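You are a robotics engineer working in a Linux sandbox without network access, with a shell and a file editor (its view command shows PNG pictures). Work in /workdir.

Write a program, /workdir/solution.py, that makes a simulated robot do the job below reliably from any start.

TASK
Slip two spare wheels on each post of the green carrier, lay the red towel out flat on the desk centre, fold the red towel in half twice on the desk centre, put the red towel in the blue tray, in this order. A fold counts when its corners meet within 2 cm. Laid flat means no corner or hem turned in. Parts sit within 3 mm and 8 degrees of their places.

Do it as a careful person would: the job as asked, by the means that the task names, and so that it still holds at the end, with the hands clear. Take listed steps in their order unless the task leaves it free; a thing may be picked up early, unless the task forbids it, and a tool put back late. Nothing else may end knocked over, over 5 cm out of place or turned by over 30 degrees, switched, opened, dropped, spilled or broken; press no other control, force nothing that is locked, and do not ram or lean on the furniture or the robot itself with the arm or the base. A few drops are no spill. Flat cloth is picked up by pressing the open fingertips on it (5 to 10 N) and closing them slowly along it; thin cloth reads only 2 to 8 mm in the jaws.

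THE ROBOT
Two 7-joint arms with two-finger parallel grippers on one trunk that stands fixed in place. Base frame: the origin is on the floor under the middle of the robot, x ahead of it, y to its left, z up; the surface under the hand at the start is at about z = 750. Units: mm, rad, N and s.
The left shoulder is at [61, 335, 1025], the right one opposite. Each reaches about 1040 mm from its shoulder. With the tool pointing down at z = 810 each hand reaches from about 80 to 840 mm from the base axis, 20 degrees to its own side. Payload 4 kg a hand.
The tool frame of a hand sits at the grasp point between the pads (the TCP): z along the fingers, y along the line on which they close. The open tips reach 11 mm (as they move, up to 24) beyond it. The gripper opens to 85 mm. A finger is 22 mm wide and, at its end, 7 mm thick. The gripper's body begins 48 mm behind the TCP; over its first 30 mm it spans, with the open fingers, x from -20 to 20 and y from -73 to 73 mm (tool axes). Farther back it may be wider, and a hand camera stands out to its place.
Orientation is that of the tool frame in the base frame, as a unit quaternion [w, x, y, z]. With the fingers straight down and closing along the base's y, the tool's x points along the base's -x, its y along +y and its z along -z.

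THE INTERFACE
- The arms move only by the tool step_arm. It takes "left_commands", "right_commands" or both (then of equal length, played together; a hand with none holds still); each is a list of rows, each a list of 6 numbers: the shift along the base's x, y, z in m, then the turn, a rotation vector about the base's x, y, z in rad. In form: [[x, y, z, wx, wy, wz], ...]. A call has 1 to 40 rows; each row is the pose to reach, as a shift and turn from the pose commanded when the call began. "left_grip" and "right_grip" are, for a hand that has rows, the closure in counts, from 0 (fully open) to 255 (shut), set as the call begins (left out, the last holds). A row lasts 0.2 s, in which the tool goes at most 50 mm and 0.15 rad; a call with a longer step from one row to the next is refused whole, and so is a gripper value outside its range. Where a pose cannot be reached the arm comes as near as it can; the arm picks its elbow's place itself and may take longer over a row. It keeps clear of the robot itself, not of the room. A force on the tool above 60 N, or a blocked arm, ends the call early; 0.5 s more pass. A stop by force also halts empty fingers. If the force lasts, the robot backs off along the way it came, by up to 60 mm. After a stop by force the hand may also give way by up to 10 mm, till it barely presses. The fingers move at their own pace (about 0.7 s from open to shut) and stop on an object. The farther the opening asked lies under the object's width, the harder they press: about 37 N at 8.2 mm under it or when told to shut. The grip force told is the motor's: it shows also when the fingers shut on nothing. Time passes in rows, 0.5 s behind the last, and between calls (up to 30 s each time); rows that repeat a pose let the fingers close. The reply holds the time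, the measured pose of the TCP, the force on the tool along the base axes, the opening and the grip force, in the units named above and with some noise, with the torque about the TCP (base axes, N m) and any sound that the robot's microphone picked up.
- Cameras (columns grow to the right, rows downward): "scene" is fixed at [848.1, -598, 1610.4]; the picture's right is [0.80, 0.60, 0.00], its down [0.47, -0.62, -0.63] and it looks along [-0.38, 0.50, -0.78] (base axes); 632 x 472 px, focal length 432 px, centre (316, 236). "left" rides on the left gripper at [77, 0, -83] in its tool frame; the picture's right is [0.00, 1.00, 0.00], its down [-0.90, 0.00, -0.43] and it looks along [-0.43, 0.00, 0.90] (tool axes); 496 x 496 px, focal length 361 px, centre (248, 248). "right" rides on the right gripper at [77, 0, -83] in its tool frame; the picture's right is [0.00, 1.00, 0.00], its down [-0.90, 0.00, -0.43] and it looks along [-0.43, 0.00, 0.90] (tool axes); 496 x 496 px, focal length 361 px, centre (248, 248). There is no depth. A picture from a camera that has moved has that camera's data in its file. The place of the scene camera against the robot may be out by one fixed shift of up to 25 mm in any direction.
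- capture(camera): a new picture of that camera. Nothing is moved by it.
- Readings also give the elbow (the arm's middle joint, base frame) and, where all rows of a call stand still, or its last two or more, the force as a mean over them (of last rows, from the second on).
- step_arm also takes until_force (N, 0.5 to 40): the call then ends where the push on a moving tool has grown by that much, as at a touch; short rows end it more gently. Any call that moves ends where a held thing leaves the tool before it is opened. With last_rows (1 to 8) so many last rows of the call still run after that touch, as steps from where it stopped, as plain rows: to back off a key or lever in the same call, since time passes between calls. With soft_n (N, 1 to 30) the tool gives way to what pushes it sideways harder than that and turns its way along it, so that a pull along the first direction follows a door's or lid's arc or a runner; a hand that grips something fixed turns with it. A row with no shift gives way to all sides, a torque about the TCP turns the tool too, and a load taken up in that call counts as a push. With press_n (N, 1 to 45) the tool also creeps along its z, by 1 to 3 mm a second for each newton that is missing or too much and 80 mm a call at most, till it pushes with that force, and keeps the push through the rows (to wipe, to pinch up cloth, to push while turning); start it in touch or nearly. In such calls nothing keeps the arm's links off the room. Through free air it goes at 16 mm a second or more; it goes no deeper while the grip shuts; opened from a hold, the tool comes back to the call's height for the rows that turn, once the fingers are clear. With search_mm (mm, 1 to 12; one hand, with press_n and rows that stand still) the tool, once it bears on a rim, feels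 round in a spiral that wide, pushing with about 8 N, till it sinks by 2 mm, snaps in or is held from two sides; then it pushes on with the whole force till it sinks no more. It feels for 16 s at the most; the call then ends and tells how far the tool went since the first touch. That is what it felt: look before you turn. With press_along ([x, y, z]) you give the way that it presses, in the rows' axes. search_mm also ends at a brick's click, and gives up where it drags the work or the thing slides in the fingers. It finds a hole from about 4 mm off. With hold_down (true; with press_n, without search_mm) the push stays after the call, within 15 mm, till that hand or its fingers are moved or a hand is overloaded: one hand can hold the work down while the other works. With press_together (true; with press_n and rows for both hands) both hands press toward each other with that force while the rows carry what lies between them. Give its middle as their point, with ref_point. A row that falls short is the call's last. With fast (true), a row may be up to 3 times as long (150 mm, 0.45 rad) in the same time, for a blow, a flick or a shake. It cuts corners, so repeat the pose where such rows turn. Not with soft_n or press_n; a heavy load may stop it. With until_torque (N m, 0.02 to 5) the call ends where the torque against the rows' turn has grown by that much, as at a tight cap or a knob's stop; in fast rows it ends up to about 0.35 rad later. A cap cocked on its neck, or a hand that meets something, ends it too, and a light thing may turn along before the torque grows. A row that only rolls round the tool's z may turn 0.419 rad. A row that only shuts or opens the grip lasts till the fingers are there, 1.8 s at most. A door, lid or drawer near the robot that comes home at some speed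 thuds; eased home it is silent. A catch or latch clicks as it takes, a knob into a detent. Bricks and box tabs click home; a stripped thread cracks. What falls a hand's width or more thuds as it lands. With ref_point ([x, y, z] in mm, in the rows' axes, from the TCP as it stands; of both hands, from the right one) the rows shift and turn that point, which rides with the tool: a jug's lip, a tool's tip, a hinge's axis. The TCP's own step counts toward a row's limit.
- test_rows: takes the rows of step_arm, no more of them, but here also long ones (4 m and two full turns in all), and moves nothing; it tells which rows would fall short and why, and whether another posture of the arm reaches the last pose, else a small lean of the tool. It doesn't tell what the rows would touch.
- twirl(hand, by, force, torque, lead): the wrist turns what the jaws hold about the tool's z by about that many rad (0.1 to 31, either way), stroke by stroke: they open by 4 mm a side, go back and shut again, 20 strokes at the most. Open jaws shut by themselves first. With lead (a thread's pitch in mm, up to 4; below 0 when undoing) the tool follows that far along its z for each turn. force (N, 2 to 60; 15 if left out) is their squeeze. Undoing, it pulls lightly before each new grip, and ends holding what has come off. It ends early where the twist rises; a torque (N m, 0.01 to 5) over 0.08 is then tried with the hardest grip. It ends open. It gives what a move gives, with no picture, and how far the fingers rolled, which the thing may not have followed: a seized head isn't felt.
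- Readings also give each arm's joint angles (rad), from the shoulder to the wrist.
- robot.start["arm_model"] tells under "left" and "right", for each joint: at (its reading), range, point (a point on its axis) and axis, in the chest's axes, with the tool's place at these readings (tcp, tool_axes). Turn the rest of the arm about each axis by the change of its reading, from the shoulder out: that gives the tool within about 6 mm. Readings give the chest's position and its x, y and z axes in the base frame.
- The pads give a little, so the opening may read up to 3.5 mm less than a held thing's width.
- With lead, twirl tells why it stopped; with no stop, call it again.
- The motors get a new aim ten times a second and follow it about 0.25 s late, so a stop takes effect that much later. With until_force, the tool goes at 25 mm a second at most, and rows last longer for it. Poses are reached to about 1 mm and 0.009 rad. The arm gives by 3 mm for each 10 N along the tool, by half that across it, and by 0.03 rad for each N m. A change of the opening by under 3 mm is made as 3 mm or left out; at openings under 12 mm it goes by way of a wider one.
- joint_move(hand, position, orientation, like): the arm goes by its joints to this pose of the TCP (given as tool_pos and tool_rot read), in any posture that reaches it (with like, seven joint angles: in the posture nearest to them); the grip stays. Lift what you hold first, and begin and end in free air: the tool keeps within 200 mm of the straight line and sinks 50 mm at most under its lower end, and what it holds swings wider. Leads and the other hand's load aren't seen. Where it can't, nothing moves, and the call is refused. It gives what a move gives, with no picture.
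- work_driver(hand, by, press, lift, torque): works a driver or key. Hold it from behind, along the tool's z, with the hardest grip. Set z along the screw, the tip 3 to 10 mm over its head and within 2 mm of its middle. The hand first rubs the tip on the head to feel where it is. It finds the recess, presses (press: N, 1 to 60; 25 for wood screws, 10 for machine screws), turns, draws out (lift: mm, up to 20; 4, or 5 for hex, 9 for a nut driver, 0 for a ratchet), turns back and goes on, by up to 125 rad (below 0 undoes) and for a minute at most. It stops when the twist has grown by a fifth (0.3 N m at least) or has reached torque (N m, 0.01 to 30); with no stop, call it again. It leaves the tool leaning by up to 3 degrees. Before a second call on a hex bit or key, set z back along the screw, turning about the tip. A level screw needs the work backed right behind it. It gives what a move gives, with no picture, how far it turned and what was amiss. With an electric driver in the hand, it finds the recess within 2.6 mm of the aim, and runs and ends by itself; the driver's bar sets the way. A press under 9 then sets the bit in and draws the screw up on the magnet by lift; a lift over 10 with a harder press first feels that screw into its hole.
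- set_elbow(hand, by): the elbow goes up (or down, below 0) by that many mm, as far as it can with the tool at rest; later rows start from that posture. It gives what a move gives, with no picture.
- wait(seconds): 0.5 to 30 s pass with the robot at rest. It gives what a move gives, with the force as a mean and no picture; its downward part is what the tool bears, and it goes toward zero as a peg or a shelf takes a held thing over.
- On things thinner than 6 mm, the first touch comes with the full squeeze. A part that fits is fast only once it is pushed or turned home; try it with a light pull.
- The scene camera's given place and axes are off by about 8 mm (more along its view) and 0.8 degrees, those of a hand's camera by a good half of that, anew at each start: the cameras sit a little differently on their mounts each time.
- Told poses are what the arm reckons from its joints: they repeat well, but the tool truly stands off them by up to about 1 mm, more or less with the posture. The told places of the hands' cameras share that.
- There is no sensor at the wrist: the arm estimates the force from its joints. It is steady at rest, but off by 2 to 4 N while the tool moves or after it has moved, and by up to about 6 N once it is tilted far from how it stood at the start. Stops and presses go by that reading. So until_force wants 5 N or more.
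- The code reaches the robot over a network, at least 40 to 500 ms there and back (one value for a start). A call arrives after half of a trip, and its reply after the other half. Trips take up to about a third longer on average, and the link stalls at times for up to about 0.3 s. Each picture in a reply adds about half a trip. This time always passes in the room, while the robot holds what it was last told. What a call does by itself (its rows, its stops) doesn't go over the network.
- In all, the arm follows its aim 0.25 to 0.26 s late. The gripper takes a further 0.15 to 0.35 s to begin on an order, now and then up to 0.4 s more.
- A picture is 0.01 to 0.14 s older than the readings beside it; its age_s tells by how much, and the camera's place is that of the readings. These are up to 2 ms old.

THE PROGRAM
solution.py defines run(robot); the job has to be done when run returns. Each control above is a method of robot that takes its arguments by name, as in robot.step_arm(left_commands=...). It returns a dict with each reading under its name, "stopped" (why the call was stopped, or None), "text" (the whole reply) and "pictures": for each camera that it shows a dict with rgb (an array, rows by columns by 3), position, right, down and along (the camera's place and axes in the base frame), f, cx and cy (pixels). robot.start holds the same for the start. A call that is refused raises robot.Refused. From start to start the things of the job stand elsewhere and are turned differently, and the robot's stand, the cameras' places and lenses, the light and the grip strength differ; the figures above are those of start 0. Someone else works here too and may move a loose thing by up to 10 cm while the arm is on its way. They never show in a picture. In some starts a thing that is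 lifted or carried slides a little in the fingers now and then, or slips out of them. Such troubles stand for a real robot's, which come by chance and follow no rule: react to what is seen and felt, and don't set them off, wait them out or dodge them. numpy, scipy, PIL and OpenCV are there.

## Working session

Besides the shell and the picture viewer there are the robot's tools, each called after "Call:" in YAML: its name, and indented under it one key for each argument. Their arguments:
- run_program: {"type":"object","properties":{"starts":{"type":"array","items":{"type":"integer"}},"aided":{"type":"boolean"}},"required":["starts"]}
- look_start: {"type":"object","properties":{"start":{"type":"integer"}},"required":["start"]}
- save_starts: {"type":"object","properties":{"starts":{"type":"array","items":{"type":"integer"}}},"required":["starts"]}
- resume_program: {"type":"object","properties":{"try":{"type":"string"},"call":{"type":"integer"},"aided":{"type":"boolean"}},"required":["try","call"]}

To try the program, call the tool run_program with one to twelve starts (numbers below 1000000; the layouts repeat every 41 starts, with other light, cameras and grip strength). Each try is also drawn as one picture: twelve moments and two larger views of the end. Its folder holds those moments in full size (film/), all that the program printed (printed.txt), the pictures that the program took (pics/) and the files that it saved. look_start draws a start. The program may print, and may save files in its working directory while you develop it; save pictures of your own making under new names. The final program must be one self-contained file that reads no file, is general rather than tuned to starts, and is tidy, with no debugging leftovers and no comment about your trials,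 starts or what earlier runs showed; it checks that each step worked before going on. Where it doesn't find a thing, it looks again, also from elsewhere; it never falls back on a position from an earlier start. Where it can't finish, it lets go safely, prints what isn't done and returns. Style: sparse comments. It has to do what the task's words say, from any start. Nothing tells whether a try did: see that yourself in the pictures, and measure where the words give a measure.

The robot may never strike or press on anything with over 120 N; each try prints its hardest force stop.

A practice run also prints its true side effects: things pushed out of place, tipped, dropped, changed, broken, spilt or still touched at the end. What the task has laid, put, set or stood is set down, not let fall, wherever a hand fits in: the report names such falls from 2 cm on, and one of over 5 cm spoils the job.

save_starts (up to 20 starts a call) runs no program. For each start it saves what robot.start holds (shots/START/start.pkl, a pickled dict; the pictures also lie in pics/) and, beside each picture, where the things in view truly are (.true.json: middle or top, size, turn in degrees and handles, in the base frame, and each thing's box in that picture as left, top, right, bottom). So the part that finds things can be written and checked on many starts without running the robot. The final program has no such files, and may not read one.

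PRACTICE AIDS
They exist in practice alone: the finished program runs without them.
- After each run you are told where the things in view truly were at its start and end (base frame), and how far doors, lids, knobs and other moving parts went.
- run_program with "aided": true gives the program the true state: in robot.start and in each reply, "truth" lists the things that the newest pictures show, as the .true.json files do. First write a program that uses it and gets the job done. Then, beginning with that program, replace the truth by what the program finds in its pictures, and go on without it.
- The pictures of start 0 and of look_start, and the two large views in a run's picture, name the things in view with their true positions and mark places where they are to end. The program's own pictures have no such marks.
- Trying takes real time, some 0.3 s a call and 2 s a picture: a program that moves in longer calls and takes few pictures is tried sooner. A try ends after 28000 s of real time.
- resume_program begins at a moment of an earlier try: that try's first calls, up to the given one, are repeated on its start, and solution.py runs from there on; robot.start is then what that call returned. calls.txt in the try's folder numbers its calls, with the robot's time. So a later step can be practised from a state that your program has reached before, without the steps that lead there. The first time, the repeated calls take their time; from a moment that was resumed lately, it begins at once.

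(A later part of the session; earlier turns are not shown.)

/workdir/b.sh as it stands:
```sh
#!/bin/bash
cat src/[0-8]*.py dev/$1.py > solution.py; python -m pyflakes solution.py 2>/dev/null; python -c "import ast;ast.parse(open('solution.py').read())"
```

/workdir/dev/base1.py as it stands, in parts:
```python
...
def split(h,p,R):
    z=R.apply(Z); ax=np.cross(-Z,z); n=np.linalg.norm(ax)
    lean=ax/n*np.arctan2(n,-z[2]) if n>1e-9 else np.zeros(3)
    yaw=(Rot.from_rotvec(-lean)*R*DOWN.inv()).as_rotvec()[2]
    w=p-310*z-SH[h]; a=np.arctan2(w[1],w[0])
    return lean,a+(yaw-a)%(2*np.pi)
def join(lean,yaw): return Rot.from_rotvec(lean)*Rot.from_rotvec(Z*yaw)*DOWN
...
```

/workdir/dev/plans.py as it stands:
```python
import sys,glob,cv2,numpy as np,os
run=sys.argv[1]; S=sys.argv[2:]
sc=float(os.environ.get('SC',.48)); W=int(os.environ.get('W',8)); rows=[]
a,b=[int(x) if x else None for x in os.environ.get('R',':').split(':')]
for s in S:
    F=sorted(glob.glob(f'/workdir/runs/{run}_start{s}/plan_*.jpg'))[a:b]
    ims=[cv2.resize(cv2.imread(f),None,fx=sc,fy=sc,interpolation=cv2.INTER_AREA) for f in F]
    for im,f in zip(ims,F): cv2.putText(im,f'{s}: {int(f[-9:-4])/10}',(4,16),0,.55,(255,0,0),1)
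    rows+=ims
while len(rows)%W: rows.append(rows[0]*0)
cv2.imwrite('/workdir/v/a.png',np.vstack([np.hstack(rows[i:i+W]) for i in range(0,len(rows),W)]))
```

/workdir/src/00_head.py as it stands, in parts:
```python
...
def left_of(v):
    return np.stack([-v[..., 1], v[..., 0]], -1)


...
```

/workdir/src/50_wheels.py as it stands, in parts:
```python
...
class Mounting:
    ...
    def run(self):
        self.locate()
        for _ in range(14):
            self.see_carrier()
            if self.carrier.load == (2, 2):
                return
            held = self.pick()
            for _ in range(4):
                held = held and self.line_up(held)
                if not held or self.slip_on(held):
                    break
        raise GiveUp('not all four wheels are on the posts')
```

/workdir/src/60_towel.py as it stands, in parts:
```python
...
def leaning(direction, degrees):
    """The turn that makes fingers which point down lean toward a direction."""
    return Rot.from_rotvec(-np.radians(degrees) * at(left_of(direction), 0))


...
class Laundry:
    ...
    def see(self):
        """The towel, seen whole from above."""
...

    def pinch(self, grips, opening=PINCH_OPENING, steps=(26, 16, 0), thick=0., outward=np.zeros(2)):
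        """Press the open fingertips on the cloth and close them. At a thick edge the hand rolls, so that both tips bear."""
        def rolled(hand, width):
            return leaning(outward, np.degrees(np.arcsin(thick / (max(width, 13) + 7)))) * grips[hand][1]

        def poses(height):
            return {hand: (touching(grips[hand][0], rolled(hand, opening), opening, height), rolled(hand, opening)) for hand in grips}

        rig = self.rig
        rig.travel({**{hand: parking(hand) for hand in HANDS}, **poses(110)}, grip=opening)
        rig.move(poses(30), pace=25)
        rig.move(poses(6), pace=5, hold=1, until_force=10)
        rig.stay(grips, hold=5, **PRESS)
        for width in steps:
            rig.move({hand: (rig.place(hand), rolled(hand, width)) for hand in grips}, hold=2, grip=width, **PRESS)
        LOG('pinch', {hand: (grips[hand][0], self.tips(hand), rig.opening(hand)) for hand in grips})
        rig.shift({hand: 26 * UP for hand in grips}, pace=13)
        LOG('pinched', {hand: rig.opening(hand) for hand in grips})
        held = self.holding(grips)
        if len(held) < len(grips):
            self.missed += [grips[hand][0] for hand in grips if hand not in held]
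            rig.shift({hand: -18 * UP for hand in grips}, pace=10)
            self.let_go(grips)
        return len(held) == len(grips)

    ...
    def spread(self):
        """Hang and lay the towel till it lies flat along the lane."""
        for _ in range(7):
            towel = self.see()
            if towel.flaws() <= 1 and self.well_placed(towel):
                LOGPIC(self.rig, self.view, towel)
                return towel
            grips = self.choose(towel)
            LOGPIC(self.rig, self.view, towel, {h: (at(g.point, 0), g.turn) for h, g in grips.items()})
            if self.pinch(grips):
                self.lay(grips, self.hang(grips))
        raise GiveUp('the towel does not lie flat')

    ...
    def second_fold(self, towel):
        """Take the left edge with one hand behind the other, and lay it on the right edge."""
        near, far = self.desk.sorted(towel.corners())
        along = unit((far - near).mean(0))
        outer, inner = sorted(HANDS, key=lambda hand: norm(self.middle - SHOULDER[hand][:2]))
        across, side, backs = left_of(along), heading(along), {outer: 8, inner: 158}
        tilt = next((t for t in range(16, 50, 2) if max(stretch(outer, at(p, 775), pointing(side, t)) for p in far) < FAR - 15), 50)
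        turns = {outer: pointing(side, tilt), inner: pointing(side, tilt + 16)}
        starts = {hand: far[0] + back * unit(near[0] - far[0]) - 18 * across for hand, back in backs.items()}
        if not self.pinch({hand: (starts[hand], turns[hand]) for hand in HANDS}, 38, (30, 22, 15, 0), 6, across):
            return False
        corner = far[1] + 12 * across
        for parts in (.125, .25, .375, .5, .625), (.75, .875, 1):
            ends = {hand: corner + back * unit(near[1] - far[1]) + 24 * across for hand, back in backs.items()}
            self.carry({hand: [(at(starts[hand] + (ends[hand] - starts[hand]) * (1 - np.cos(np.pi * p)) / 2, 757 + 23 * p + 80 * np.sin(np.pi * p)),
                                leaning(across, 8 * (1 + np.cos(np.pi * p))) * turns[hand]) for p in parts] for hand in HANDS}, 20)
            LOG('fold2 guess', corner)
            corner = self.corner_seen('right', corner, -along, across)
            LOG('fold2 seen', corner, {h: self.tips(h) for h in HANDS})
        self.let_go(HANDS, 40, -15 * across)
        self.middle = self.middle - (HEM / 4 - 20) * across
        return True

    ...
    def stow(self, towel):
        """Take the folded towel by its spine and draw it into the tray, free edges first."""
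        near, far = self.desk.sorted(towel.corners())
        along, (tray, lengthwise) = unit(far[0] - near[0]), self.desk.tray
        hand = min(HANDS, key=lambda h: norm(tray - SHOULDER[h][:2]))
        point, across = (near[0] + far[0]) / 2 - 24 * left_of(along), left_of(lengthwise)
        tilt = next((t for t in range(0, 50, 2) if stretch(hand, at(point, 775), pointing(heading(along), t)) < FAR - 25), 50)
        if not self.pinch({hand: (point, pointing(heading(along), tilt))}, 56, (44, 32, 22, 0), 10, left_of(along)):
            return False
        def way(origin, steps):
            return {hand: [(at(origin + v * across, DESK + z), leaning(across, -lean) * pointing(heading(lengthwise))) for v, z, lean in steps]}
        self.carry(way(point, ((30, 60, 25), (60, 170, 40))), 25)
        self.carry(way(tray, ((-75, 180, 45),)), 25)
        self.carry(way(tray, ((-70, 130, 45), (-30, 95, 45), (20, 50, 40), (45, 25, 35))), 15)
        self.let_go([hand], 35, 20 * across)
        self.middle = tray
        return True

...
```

View /workdir/v/a.png

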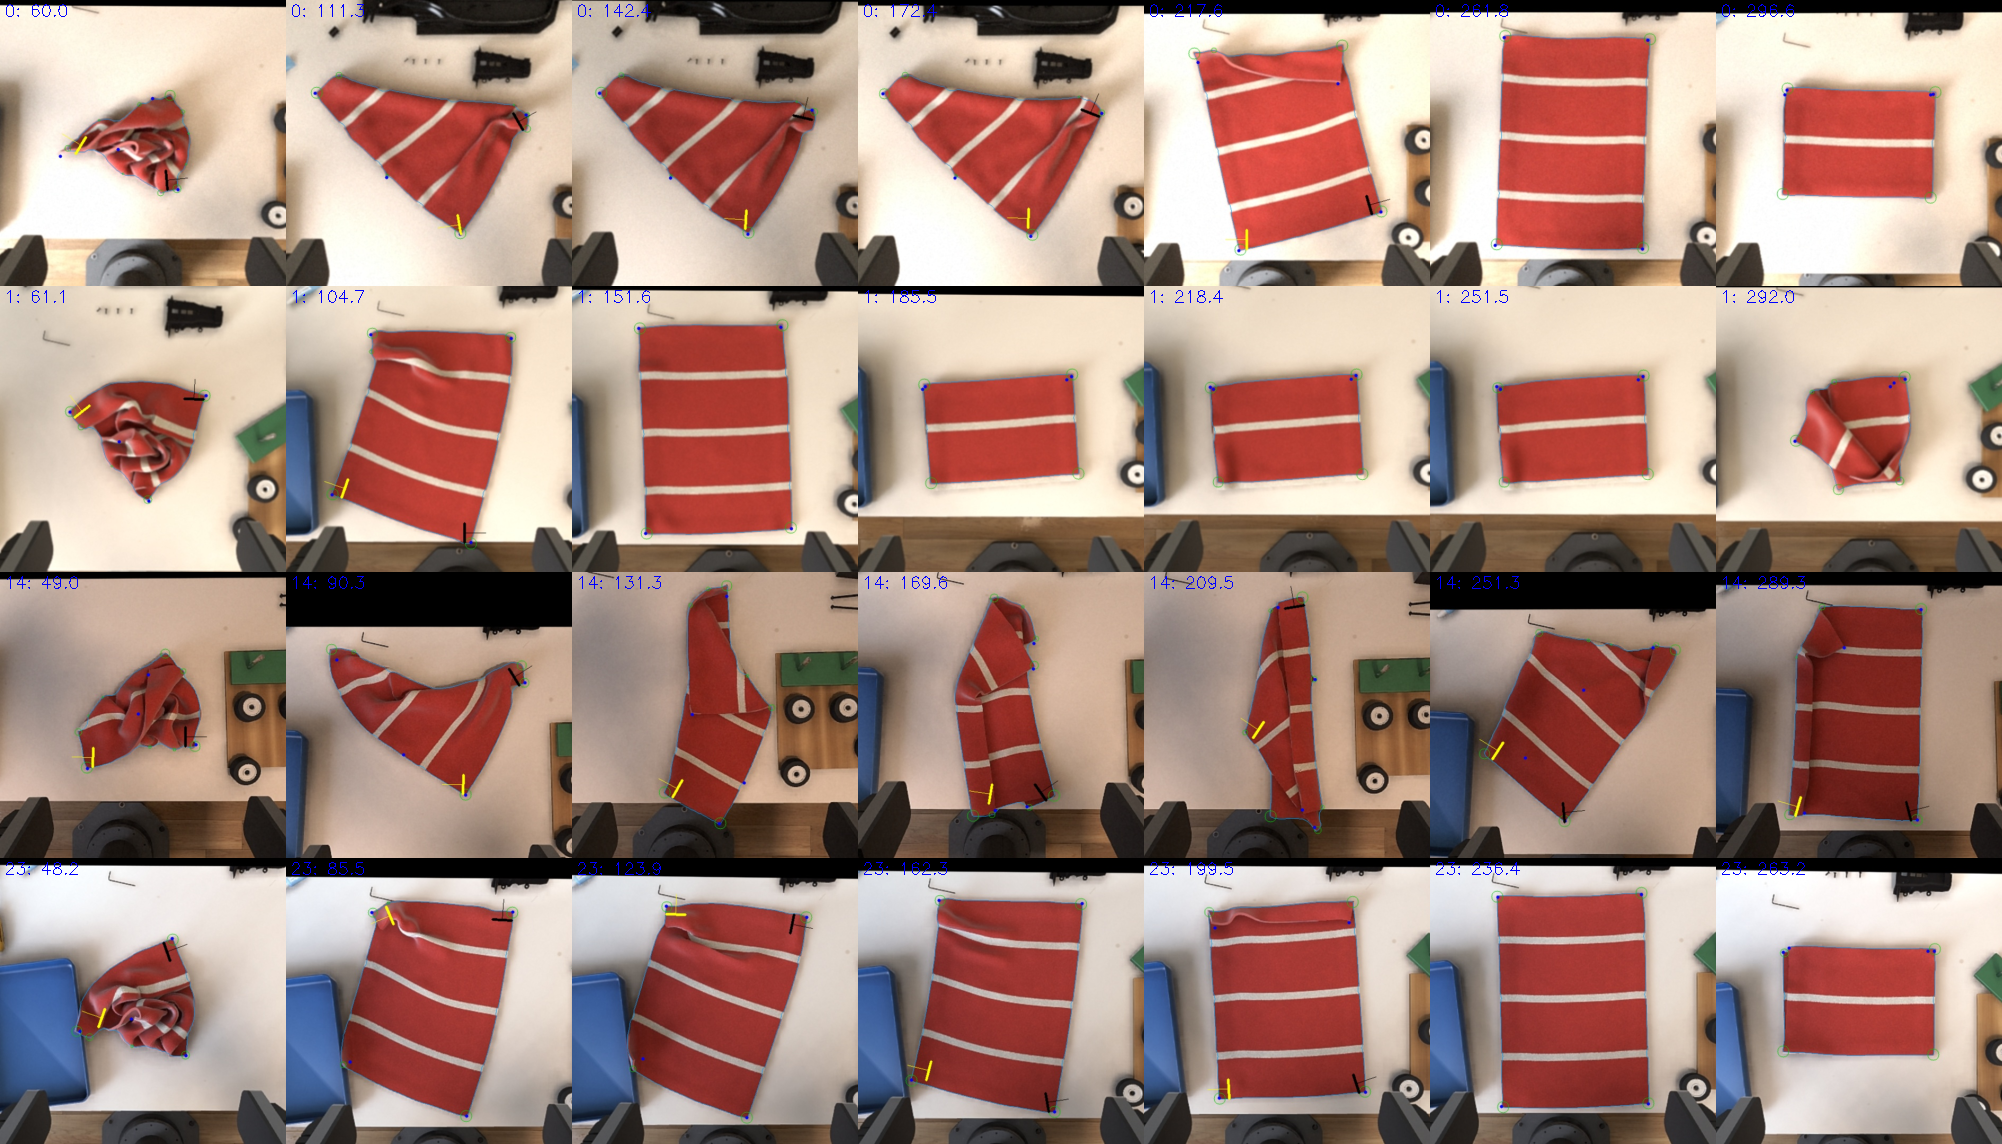

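```bash
cd /workdir && python - <<'E'
import re
p='src/60_towel.py'; s=open(p).read()
s=s.replace("thick=0., outward=np.zeros(2)):","thick=0., inward=np.zeros(2)):")
s=s.replace("return leaning(outward, np.degrees(np.arcsin","return leaning(inward, np.degrees(np.arcsin")
s=s.replace("38, (30, 22, 15, 0), 6, across):","38, (30, 22, 15, 0), 6, -across):")
s=s.replace("leaning(across, 8 * (1 + np.cos(np.pi * p))) * turns[hand])","leaning(-across, 8 * (1 + np.cos(np.pi * p))) * turns[hand])")
s=s.replace("(44, 32, 22, 0), 10, left_of(along)):","(44, 32, 22, 0), 10, -left_of(along)):")
s=s.replace("for _ in range(7):\n            towel = self.see()","for _ in range(14):\n            towel = self.see()")
s=s.replace("- 18 * across for hand, back","- 17 * across for hand, back")
open(p,'w').write(s)
E
cat > dev/sum.py <<'E'
import sys,re,ast,numpy as np
np.set_printoptions(precision=0,suppress=True,linewidth=220)
run=sys.argv[1]
def pairs(C):
    C=np.array(C); D=lambda i,j: np.hypot(*(C[i]-C[j])[:2])
    return ' '.join('%d%d:%2.0f'%(i,j,D(i,j)) for i in range(4) for j in range(i) if D(i,j)<120)
for s in sys.argv[2:]:
    print('==',s); last=None; rounds=0; stage=0
    for l in open(f'/workdir/runs/{run}_start{s}/log.txt'):
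        l=l.rstrip()
        if l.startswith('  look'):
            t=ast.literal_eval(l[l.index('['):])
            if t: last=t[0]
        elif l.startswith('choose'): rounds+=1
        elif l.startswith('fold1 guess') and not stage: stage=1; print('  rounds',rounds)
        elif stage and l.startswith('pinched'): print('  ',l)
        elif 'SHORT' in l or (stage and l.startswith('  stop')): print(l[:170])
        elif re.match('first_fold|second_fold|smooth|stow|check',l):
            print('  ',' '.join(l.split()[:2]) if not l.startswith('check') else l[:150],np.array(last[0]).astype(int).tolist() if last else '',pairs(last[0]) if last else '')
E
./b.sh r_towel
```

```text
(no output)
```

Call:
run_program:
  starts: [11,13,16,20,3,18,7,9]
  aided: true

```text
start 11: the program ran to its end; ended at 241 s after 127 calls; force stops 0; side effects: none; picture: runs/028_start11/film.png
truly, at the start (base frame, mm): green wheel carrier middle [769.0, -214.0, 788.0], turned 79.0 degrees; white-rimmed spare wheel middle [561.0, -197.0, 768.0], turned -163.0 degrees; white-rimmed spare wheel middle [622.0, -340.0, 768.0], turned 87.0 degrees; white-rimmed spare wheel middle [545.0, -314.0, 766.0], turned -134.0 degrees; white-rimmed spare wheel middle [710.0, -351.0, 767.0], turned -69.0 degrees; red towel middle [713.0, 117.0, 769.0], its own corners [[699.0, 169.0, 753.0], [611.0, 73.0, 757.0], [826.0, 41.0, 753.0], [675.0, 247.0, 773.0]], 27% lying open; desk centre top [715.0, 60.0, 750.0], turned -90.0 degrees; pit tray top [650.0, 399.0, 754.0], turned -87.0 degrees; small plywood board middle [665.0, -265.0, 753.0], turned -90.0 degrees
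truly, at the end (base frame, mm): green wheel carrier middle [769.0, -214.0, 788.0], turned 79.0 degrees; white-rimmed spare wheel middle [561.0, -197.0, 768.0], turned -163.0 degrees; white-rimmed spare wheel middle [622.0, -340.0, 768.0], turned 87.0 degrees; white-rimmed spare wheel middle [545.0, -314.0, 766.0], turned -134.0 degrees; white-rimmed spare wheel middle [710.0, -351.0, 767.0], turned -69.0 degrees; red towel middle [650.0, 413.0, 767.0], its own corners [[756.0, 372.0, 770.0], [727.0, 374.0, 757.0], [735.0, 360.0, 758.0], [756.0, 352.0, 757.0]], 27% lying open; desk centre top [715.0, 60.0, 750.0], turned -90.0 degrees; pit tray top [650.0, 399.0, 754.0], turned -87.0 degrees; blue tray middle [650.0, 399.0, 765.0], turned -87.0 degrees
truly, parts that move: shock absorber rod slides from 0 (shut) to 11 (open) mm: -0 at the start, -0 to -0 on the way, -0 at the end
END 241.1

start 13: the program ran to its end; ended at 265 s after 125 calls; force stops 0; side effects: none; picture: runs/028_start13/film.png
truly, at the start (base frame, mm): green wheel carrier middle [769.0, -297.0, 788.0], turned 112.0 degrees; white-rimmed spare wheel middle [567.0, -321.0, 767.0], turned -154.0 degrees; white-rimmed spare wheel middle [611.0, -387.0, 768.0], turned -84.0 degrees; white-rimmed spare wheel middle [680.0, -295.0, 768.0], turned -84.0 degrees; white-rimmed spare wheel middle [700.0, -425.0, 766.0], turned 30.0 degrees; red towel middle [754.0, -16.0, 768.0], its own corners [[733.0, 6.0, 753.0], [670.0, -90.0, 756.0], [893.0, -48.0, 753.0], [710.0, 134.0, 753.0]], 34% lying open; desk centre top [715.0, -40.0, 750.0], turned -90.0 degrees; pit tray top [647.0, 303.0, 754.0], turned -89.0 degrees; small plywood board middle [684.0, -337.0, 753.0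], turned -84.0 degrees; blue tray middle [647.0, 303.0, 765.0], turned -89.0 degrees
truly, at the end (base frame, mm): green wheel carrier middle [769.0, -297.0, 788.0], turned 112.0 degrees; white-rimmed spare wheel middle [567.0, -321.0, 767.0], turned -154.0 degrees; white-rimmed spare wheel middle [611.0, -387.0, 768.0], turned -84.0 degrees; white-rimmed spare wheel middle [680.0, -295.0, 768.0], turned -84.0 degrees; white-rimmed spare wheel middle [700.0, -425.0, 766.0], turned 30.0 degrees; red towel middle [634.0, 313.0, 770.0], its own corners [[714.0, 247.0, 781.0], [709.0, 246.0, 757.0], [703.0, 232.0, 761.0], [700.0, 217.0, 771.0]], 26% lying open; desk centre top [715.0, -40.0, 750.0], turned -90.0 degrees; pit tray top [647.0, 303.0, 754.0], turned -89.0 degrees; blue tray middle [647.0, 303.0, 765.0], turned -89.0 degrees; instruction sheet middle [635.0, 700.0, 750.0], its own corners [[523.0, 762.0, 750.0], [538.0, 615.0, 750.0], [747.0, 637.0, 750.0], [732.0, 784.0, 750.0]], 100% lying open
truly, parts that move: tester knob turns from 0 (shut) to 135 (open) degrees: 45 at the start, 45 to 45 on the way, 45 at the end; right suspension arm turns from 0 (shut) to 22 (open) degrees: -0 at the start, -0 to -0 on the way, -0 at the end; parts scale tare button slides from 0 (shut) to 2 (open) mm: -0 at the start, -0 to -0 on the way, -0 at the end
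END 264.6

start 16: the program ran to its end; ended at 297 s after 125 calls; force stops 0; side effects: none; picture: runs/028_start16/film.png
truly, at the start (base frame, mm): green wheel carrier middle [752.0, -170.0, 789.0], turned -80.0 degrees; white-rimmed spare wheel middle [594.0, -154.0, 768.0], turned -80.0 degrees; white-rimmed spare wheel middle [613.0, -248.0, 768.0], turned 47.0 degrees; white-rimmed spare wheel middle [671.0, -141.0, 768.0], turned -80.0 degrees; white-rimmed spare wheel middle [685.0, -224.0, 768.0], turned -80.0 degrees; red towel middle [703.0, 147.0, 767.0], its own corners [[679.0, 179.0, 753.0], [599.0, 86.0, 756.0], [817.0, 55.0, 753.0], [756.0, 318.0, 753.0]], 36% lying open; desk centre top [715.0, 110.0, 750.0], turned -90.0 degrees; pit tray top [650.0, 422.0, 754.0], turned -87.0 degrees; small plywood board middle [678.0, -182.0, 753.0], turned -80.0 degrees; wheel nut middle [815.0, -315.0, 780.0], turned -70.0 degrees; hub carrier middle [818.0, -314.0, 766.0], turned -70.0 degrees; wheel nut middle [815.0, -360.0, 780.0], turned -120.0 degrees
truly, at the end (base frame, mm): green wheel carrier middle [752.0, -170.0, 789.0], turned -80.0 degrees; white-rimmed spare wheel middle [594.0, -154.0, 768.0], turned -80.0 degrees; white-rimmed spare wheel middle [613.0, -248.0, 768.0], turned 47.0 degrees; white-rimmed spare wheel middle [671.0, -141.0, 768.0], turned -80.0 degrees; white-rimmed spare wheel middle [685.0, -224.0, 768.0], turned -80.0 degrees; red towel middle [648.0, 431.0, 773.0], its own corners [[627.0, 502.0, 798.0], [688.0, 401.0, 757.0], [683.0, 370.0, 757.0], [745.0, 370.0, 757.0]], 23% lying open; desk centre top [715.0, 110.0, 750.0], turned -90.0 degrees; blue tray middle [650.0, 422.0, 765.0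], turned -87.0 degrees
truly, parts that move: shock absorber rod slides from 0 (shut) to 11 (open) mm: -0 at the start, -0 to -0 on the way, -0 at the end; right suspension arm turns from 0 (shut) to 22 (open) degrees: -0 at the start, -0 to -0 on the way, -0 at the end; parts scale tare button slides from 0 (shut) to 2 (open) mm: -0 at the start, -0 to -0 on the way, -0 at the end
END 295.8

start 20: the program ran to its end; ended at 374 s after 158 calls; force stops 0; side effects: none; picture: runs/028_start20/film.png
truly, at the start (base frame, mm): green wheel carrier middle [590.0, -365.0, 789.0], turned -90.0 degrees; white-rimmed spare wheel middle [437.0, -273.0, 766.0], turned 27.0 degrees; white-rimmed spare wheel middle [435.0, -361.0, 768.0], turned -163.0 degrees; white-rimmed spare wheel middle [515.0, -323.0, 768.0], turned -90.0 degrees; white-rimmed spare wheel middle [515.0, -407.0, 768.0], turned -90.0 degrees; red towel middle [555.0, -120.0, 774.0], its own corners [[547.0, -73.0, 753.0], [459.0, -168.0, 759.0], [641.0, -149.0, 753.0], [499.0, -20.0, 753.0]], 23% lying open; desk centre top [565.0, -40.0, 750.0], turned -90.0 degrees; pit tray top [506.0, 293.0, 754.0], turned -88.0 degrees; small plywood board middle [515.0, -365.0, 753.0], turned -90.0 degrees; wheel nut middle [665.0, -465.0, 780.0], turned -70.0 degrees; wheel nut middle [665.0, -510.0, 780.0], turned -120.0 degrees; hub carrier middle [668.0, -464.0, 766.0], turned -70.0 degrees; hub carrier middle [667.0, -512.0, 766.0], turned -120.0 degrees; model shock absorber middle [666.0, -565.0, 757.0], turned -90.0 degrees; shock absorber rod middle [692.0, -565.0, 757.0], slid to -0.0 (shut 0.0, open 11.0); model shock absorber middle [666.0, -600.0, 757.0], turned -90.0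 degrees
truly, at the end (base frame, mm): green wheel carrier middle [590.0, -365.0, 789.0], turned -90.0 degrees; white-rimmed spare wheel middle [437.0, -273.0, 766.0], turned 27.0 degrees; white-rimmed spare wheel middle [435.0, -361.0, 768.0], turned -163.0 degrees; white-rimmed spare wheel middle [515.0, -323.0, 768.0], turned -90.0 degrees; white-rimmed spare wheel middle [515.0, -407.0, 768.0], turned -90.0 degrees; red towel middle [495.0, 311.0, 768.0], its own corners [[559.0, 233.0, 783.0], [571.0, 241.0, 757.0], [577.0, 236.0, 763.0], [554.0, 205.0, 758.0]], 28% lying open; desk centre top [565.0, -40.0, 750.0], turned -90.0 degrees; pit tray top [506.0, 293.0, 754.0], turned -88.0 degrees; blue tray middle [506.0, 293.0, 765.0], turned -88.0 degrees; instruction sheet middle [485.0, 700.0, 750.0], its own corners [[373.0, 763.0, 750.0], [388.0, 615.0, 750.0], [597.0, 637.0, 750.0], [582.0, 784.0, 750.0]], 100% lying open; parts scale tare button middle [679.0, 545.0, 769.0], slid to -0.0 (shut 0.0, open 2.0); 3 mm silver hex key middle [712.0, 359.0, 751.0], turned -10.0 degrees
truly, parts that move: shock absorber rod slides from 0 (shut) to 11 (open) mm: -0 at the start, -0 to -0 on the way, -0 at the end; tester knob turns from 0 (shut) to 135 (open) degrees: 45 at the start, 45 to 45 on the way, 45 at the end; right suspension arm turns from 0 (shut) to 22 (open) degrees: -0 at the start, -0 to -0 on the way, -0 at the end; pinion shaft turns from 0 (shut) to 360 (open) degrees: -0 at the start, -0 to -0 on the way, -0 at the end; parts scale tare button slides from 0 (shut) to 2 (open) mm: -0 at the start, -0 to -0 on the way, -0 at the end
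END 373.0

start 3: the program ran to its end; ended at 251 s after 125 calls; force stops 0; side effects: none; picture: runs/028_start3/film.png
truly, at the start (base frame, mm): green wheel carrier middle [633.0, -436.0, 789.0], turned -86.0 degrees; white-rimmed spare wheel middle [459.0, -388.0, 768.0], turned -167.0 degrees; white-rimmed spare wheel middle [483.0, -488.0, 768.0], turned -86.0 degrees; white-rimmed spare wheel middle [555.0, -399.0, 768.0], turned -86.0 degrees; white-rimmed spare wheel middle [561.0, -483.0, 768.0], turned -86.0 degrees; red towel middle [568.0, -65.0, 768.0], its own corners [[556.0, -33.0, 753.0], [453.0, -97.0, 756.0], [670.0, -159.0, 753.0], [598.0, 80.0, 753.0]], 32% lying open; desk centre top [615.0, -90.0, 750.0], turned -90.0 degrees; pit tray top [550.0, 272.0, 754.0], turned -88.0 degrees; small plywood board middle [558.0, -441.0, 753.0], turned -86.0 degrees; blue tray middle [550.0, 272.0, 765.0], turned -88.0 degrees; 2 mm black hex key middle [850.0, 25.0, 751.0], turned -102.0 degrees; wheel nut middle [715.0, -515.0, 780.0], turned -70.0 degrees
truly, at the end (base frame, mm): green wheel carrier middle [633.0, -436.0, 789.0], turned -86.0 degrees; white-rimmed spare wheel middle [459.0, -388.0, 768.0], turned -167.0 degrees; white-rimmed spare wheel middle [483.0, -488.0, 768.0], turned -86.0 degrees; white-rimmed spare wheel middle [555.0, -399.0, 768.0], turned -86.0 degrees; white-rimmed spare wheel middle [561.0, -483.0, 768.0], turned -86.0 degrees; red towel middle [541.0, 281.0, 769.0], its own corners [[624.0, 207.0, 779.0], [632.0, 243.0, 757.0], [633.0, 220.0, 758.0], [617.0, 181.0, 762.0]], 28% lying open; desk centre top [615.0, -90.0, 750.0], turned -90.0 degrees; pit tray top [550.0, 272.0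, 754.0], turned -88.0 degrees; instruction sheet middle [535.0, 650.0, 750.0], its own corners [[423.0, 712.0, 750.0], [438.0, 565.0, 750.0], [647.0, 587.0, 750.0], [632.0, 734.0, 750.0]], 100% lying open; blue tray middle [550.0, 272.0, 765.0], turned -88.0 degrees; parts scale tare button middle [729.0, 495.0, 769.0], slid to -0.0 (shut 0.0, open 2.0)
truly, parts that move: shock absorber rod slides from 0 (shut) to 11 (open) mm: -0 at the start, -0 to -0 on the way, -0 at the end; right suspension arm turns from 0 (shut) to 22 (open) degrees: -0 at the start, -0 to -0 on the way, -0 at the end; parts scale tare button slides from 0 (shut) to 2 (open) mm: -0 at the start, -0 to -0 on the way, -0 at the end
END 251.3

start 18: the program ran to its end; ended at 242 s after 125 calls; force stops 0; side effects: none; picture: runs/028_start18/film.png
truly, at the start (base frame, mm): green wheel carrier middle [713.0, -185.0, 788.0], turned -111.0 degrees; white-rimmed spare wheel middle [507.0, -128.0, 767.0], turned 71.0 degrees; white-rimmed spare wheel middle [495.0, -266.0, 766.0], turned 12.0 degrees; white-rimmed spare wheel middle [615.0, -173.0, 768.0], turned -90.0 degrees; white-rimmed spare wheel middle [615.0, -257.0, 768.0], turned -90.0 degrees; red towel middle [725.0, 73.0, 770.0], its own corners [[714.0, 119.0, 753.0], [620.0, 29.0, 756.0], [845.0, 0.0, 753.0], [695.0, 206.0, 776.0]], 28% lying open; desk centre top [665.0, 110.0, 750.0], turned -90.0 degrees; pit tray top [600.0, 435.0, 754.0], turned -94.0 degrees; small plywood board middle [615.0, -215.0, 753.0], turned -90.0 degrees
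truly, at the end (base frame, mm): green wheel carrier middle [713.0, -185.0, 788.0], turned -111.0 degrees; white-rimmed spare wheel middle [507.0, -128.0, 767.0], turned 71.0 degrees; white-rimmed spare wheel middle [495.0, -266.0, 766.0], turned 12.0 degrees; white-rimmed spare wheel middle [615.0, -173.0, 768.0], turned -90.0 degrees; white-rimmed spare wheel middle [615.0, -257.0, 768.0], turned -90.0 degrees; red towel middle [600.0, 446.0, 768.0], its own corners [[689.0, 389.0, 779.0], [641.0, 393.0, 758.0], [695.0, 389.0, 757.0], [685.0, 360.0, 757.0]], 27% lying open; desk centre top [665.0, 110.0, 750.0], turned -90.0 degrees; pit tray top [600.0, 435.0, 754.0], turned -94.0 degrees; blue tray middle [600.0, 435.0, 765.0], turned -94.0 degrees
truly, parts that move: shock absorber rod slides from 0 (shut) to 11 (open) mm: -0 at the start, -0 to -0 on the way, -0 at the end; tester knob turns from 0 (shut) to 135 (open) degrees: 45 at the start, 45 to 45 on the way, 45 at the end; right suspension arm turns from 0 (shut) to 22 (open) degrees: -0 at the start, -0 to -0 on the way, -0 at the end
END 242.1

start 7: the program ran to its end; ended at 326 s after 149 calls; force stops 0; side effects: none; picture: runs/028_start7/film.png
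truly, at the start (base frame, mm): green wheel carrier middle [690.0, -315.0, 789.0], turned -90.0 degrees; white-rimmed spare wheel middle [513.0, -225.0, 766.0], turned -133.0 degrees; white-rimmed spare wheel middle [537.0, -357.0, 768.0], turned -90.0 degrees; white-rimmed spare wheel middle [615.0, -273.0, 768.0], turned -90.0 degrees; white-rimmed spare wheel middle [615.0, -357.0, 768.0], turned -90.0 degrees; red towel middle [629.0, -11.0, 768.0], its own corners [[595.0, 52.0, 754.0], [535.0, -76.0, 753.0], [728.0, -97.0, 753.0], [627.0, 136.0, 753.0]], 31% lying open; desk centre top [665.0, 10.0, 750.0], turned -90.0 degrees; pit tray top [602.0, 343.0, 754.0], turned -92.0 degrees; small plywood board middle [615.0, -315.0, 753.0], turned -90.0 degrees; blue tray middle [602.0, 343.0, 765.0], turned -92.0 degrees; wheel nut middle [765.0, -415.0, 780.0], turned -70.0 degrees; hub carrier middle [768.0, -414.0, 766.0], turned -70.0 degrees
truly, at the end (base frame, mm): green wheel carrier middle [690.0, -315.0, 789.0], turned -90.0 degrees; white-rimmed spare wheel middle [513.0, -225.0, 766.0], turned -133.0 degrees; white-rimmed spare wheel middle [537.0, -357.0, 768.0], turned -90.0 degrees; white-rimmed spare wheel middle [615.0, -273.0, 768.0], turned -90.0 degrees; white-rimmed spare wheel middle [615.0, -357.0, 768.0], turned -90.0 degrees; red towel middle [593.0, 353.0, 769.0], its own corners [[670.0, 286.0, 783.0], [673.0, 293.0, 757.0], [670.0, 272.0, 757.0], [664.0, 256.0, 757.0]], 27% lying open; desk centre top [665.0, 10.0, 750.0], turned -90.0 degrees; pit tray top [602.0, 343.0, 754.0], turned -92.0 degrees; blue tray middle [602.0, 343.0, 765.0], turned -92.0 degrees
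truly, parts that move: tester knob turns from 0 (shut) to 135 (open) degrees: 45 at the start, 45 to 45 on the way, 45 at the end; right suspension arm turns from 0 (shut) to 22 (open) degrees: -0 at the start, -0 to -0 on the way, -0 at the end
END 325.9

start 9: the program ran to its end; ended at 298 s after 140 calls; force stops 0; side effects: none; picture: runs/028_start9/film.png
truly, at the start (base frame, mm): green wheel carrier middle [640.0, -365.0, 789.0], turned -90.0 degrees; white-rimmed spare wheel middle [461.0, -278.0, 767.0], turned -160.0 degrees; white-rimmed spare wheel middle [476.0, -356.0, 768.0], turned -104.0 degrees; white-rimmed spare wheel middle [560.0, -296.0, 768.0], turned 11.0 degrees; white-rimmed spare wheel middle [568.0, -422.0, 768.0], turned 83.0 degrees; red towel middle [616.0, 38.0, 770.0], its own corners [[614.0, 59.0, 753.0], [543.0, -52.0, 760.0], [749.0, 36.0, 753.0], [520.0, 137.0, 762.0]], 28% lying open; desk centre top [615.0, -40.0, 750.0], turned -90.0 degrees; pit tray top [551.0, 281.0, 754.0], turned -95.0 degrees; small plywood board middle [565.0, -365.0, 753.0], turned -90.0 degrees; wheel nut middle [715.0, -465.0, 780.0], turned -70.0 degrees; wheel nut middle [715.0, -510.0, 780.0], turned -120.0 degrees; hub carrier middle [718.0, -464.0, 766.0], turned -70.0 degrees; hub carrier middle [717.0, -512.0, 766.0], turned -120.0 degrees; model shock absorber middle [716.0, -565.0, 757.0], turned -90.0 degrees; drive shaft middle [778.0, -390.0, 753.0], turned -94.0 degrees; shock absorber rod middle [742.0, -565.0, 757.0], slid to -0.0 (shut 0.0, open 11.0)
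truly, at the end (base frame, mm): green wheel carrier middle [640.0, -365.0, 789.0], turned -90.0 degrees; white-rimmed spare wheel middle [461.0, -278.0, 767.0], turned -160.0 degrees; white-rimmed spare wheel middle [476.0, -356.0, 768.0], turned -104.0 degrees; white-rimmed spare wheel middle [560.0, -296.0, 768.0], turned 11.0 degrees; white-rimmed spare wheel middle [568.0, -422.0, 768.0], turned 83.0 degrees; red towel middle [552.0, 296.0, 766.0], its own corners [[638.0, 236.0, 785.0], [633.0, 241.0, 757.0], [637.0, 233.0, 761.0], [632.0, 202.0, 757.0]], 28% lying open; desk centre top [615.0, -40.0, 750.0], turned -90.0 degrees; pit tray top [551.0, 281.0, 754.0], turned -95.0 degrees; blue tray middle [551.0, 281.0, 765.0], turned -95.0 degrees; parts scale tare button middle [729.0, 545.0, 769.0], slid to -0.0 (shut 0.0, open 2.0)
truly, parts that move: shock absorber rod slides from 0 (shut) to 11 (open) mm: -0 at the start, -0 to -0 on the way, -0 at the end; tester switch slides from 0 (shut) to 10 (open) mm: 0 at the start, 0 to 0 on the way, 0 at the end; parts scale tare button slides from 0 (shut) to 2 (open) mm: -0 at the start, -0 to -0 on the way, -0 at the end; right suspension arm turns from 0 (shut) to 22 (open) degrees: -0 at the start, -0 to -0 on the way, -0 at the end
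END 297.8
```

```bash
cd /workdir && python dev/sum.py 028 11 13 16 20 3 18 7 9; R=-4: W=8 python dev/plans.py 028 11 13 16 20 3 18 7 9
```

```text
== 11
  rounds 2
   first_fold True [[742, 240, 753], [761, -36, 756], [764, -45, 761], [752, 228, 759]] 21: 9 30:16
   pinched {'left': 4.4, 'right': 13.2}
   second_fold True [[761, -38, 772], [756, -25, 753], [759, -34, 758], [768, -53, 758]] 10:14 20: 4 21: 9 30:17 31:30 32:21
   smooth True [[761, -39, 773], [756, -26, 753], [759, -35, 758], [768, -53, 758]] 10:14 20: 4 21: 9 30:16 31:30 32:20
   pinched {'left': 15.6}
  SHORT 241.1 ['right hand out of reach, approached as far as the arm can: row 20 (row 20: the arm would meet the other arm; short by 18.0 mm and 0.01 rad)']
   stow True [[756, 372, 770], [727, 374, 757], [735, 360, 758], [756, 352, 757]] 10:29 20:24 21:16 30:20 31:36 32:22
== 13
  rounds 2
   first_fold True [[746, 125, 753], [782, -147, 753], [783, -153, 763], [751, 118, 758]] 21: 6 30: 9
   pinched {'left': 10.5, 'right': 4.5}
   second_fold True [[776, -118, 771], [780, -127, 753], [782, -134, 758], [784, -158, 759]] 10:10 20:17 21: 7 30:41 31:31 32:24
   smooth True [[777, -121, 771], [781, -128, 753], [782, -134, 758], [785, -158, 758]] 10: 8 20:14 21: 6 30:38 31:30 32:24
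   pinched {'left': 9.4}
   stow True [[714, 247, 781], [709, 246, 757], [703, 232, 761], [700, 217, 771]] 10: 5 20:19 21:15 30:33 31:30 32:15
== 16
  rounds 2
   first_fold True [[774, 277, 753], [791, 1, 754], [795, -10, 759], [789, 265, 763]] 21:12 30:19
   pinched {'left': 3.2, 'right': 12.8}
   second_fold True [[678, 140, 767], [789, 12, 753], [794, 2, 758], [790, 2, 768]] 21:11 31:10 32: 4
   smooth True [[671, 123, 775], [787, 10, 753], [791, 0, 758], [790, 0, 765]] 21:11 31:10 32: 1
   pinched {'left': 11.6}
  SHORT 295.8 ['right hand out of reach, approached as far as the arm can: row 20 (row 20: the arm would meet the other arm; short by 30.0 mm and 0.03 rad)']
   stow True [[627, 502, 798], [688, 401, 757], [683, 370, 757], [745, 370, 757]] 10:118 21:31 31:65 32:62
== 20
  rounds 4
   first_fold True [[689, 82, 753], [719, -192, 753], [723, -195, 762], [698, 82, 764]] 21: 5 30: 9
   pinched {'left': 8.8, 'right': 8.0}
   second_fold True [[704, -197, 778], [717, -173, 753], [721, -176, 759], [712, -216, 755]] 10:27 20:27 21: 5 30:21 31:43 32:41
   smooth True [[704, -197, 778], [717, -173, 753], [721, -176, 759], [712, -216, 754]] 10:27 20:27 21: 5 30:21 31:43 32:41
   pinched {'left': 14.8}
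   stow True [[559, 233, 783], [571, 241, 757], [577, 236, 763], [554, 205, 758]] 10:14 20:18 21: 8 30:28 31:40 32:39
== 3
  rounds 2
   first_fold True [[686, 58, 753], [718, -215, 753], [719, -221, 766], [693, 50, 760]] 21: 6 30:11
   pinched {'left': 10.0, 'right': 7.2}
   second_fold True [[712, -226, 776], [719, -193, 753], [721, -199, 758], [718, -238, 756]] 10:34 20:28 21: 6 30:13 31:45 32:39
   smooth True [[710, -229, 775], [718, -194, 753], [720, -201, 758], [716, -241, 756]] 10:36 20:30 21: 7 30:13 31:47 32:40
   pinched {'left': 15.6}
   stow True [[624, 207, 779], [632, 243, 757], [633, 220, 758], [617, 181, 762]] 10:37 20:16 21:23 30:27 31:64 32:42
== 18
  rounds 2
   first_fold True [[711, 242, 753], [711, -33, 756], [712, -43, 760], [724, 233, 764]] 21:10 30:16
   pinched {'left': 5.3, 'right': 10.4}
   second_fold True [[709, -28, 781], [719, -7, 753], [721, -15, 757], [721, -43, 758]] 10:23 20:18 21: 8 30:19 31:36 32:28
   smooth True [[709, -28, 781], [719, -7, 753], [721, -16, 757], [720, -44, 757]] 10:23 20:17 21: 9 30:19 31:37 32:28
   pinched {'left': 16.0}
  SHORT 242.1 ['left hand out of reach, approached as far as the arm can: row 21 (row 21: the arm would meet the other arm; short by 5.0 mm and 0.01 rad)', 'right hand ou
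   stow True [[689, 389, 779], [641, 393, 758], [695, 389, 757], [685, 360, 757]] 10:48 20: 6 21:54 30:29 31:55 32:31
== 7
  rounds 4
   first_fold True [[708, 130, 753], [731, -145, 756], [734, -152, 762], [718, 125, 764]] 21: 8 30:11
   pinched {'left': 12.3, 'right': 4.8}
   second_fold True [[721, -146, 780], [736, -120, 753], [738, -126, 758], [731, -158, 754]] 10:30 20:26 21: 6 30:16 31:38 32:33
   smooth True [[721, -147, 780], [735, -120, 753], [738, -127, 758], [730, -159, 753]] 10:30 20:26 21: 8 30:15 31:39 32:33
   pinched {'left': 12.0}
  SHORT 325.9 ['right hand out of reach, approached as far as the arm can: row 21 (row 21: the arm would meet the other arm; short by 33.0 mm and 0.03 rad)']
   stow True [[670, 286, 783], [673, 293, 757], [670, 272, 757], [664, 256, 757]] 10: 8 20:14 21:21 30:31 31:38 32:17
== 9
  rounds 3
   first_fold True [[701, 106, 753], [717, -171, 753], [717, -175, 758], [709, 96, 760]] 21: 4 30:13
   pinched {'left': 11.8, 'right': 6.5}
   second_fold True [[709, -170, 783], [722, -151, 753], [723, -156, 758], [720, -192, 753]] 10:23 20:20 21: 5 30:25 31:41 32:36
   smooth True [[710, -173, 781], [722, -152, 753], [723, -157, 757], [720, -193, 753]] 10:24 20:21 21: 5 30:22 31:41 32:36
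   pinched {'left': 15.2}
   stow True [[638, 236, 785], [633, 241, 757], [637, 233, 761], [632, 202, 757]] 10: 7 20: 3 21: 9 30:35 31:39 32:31
```

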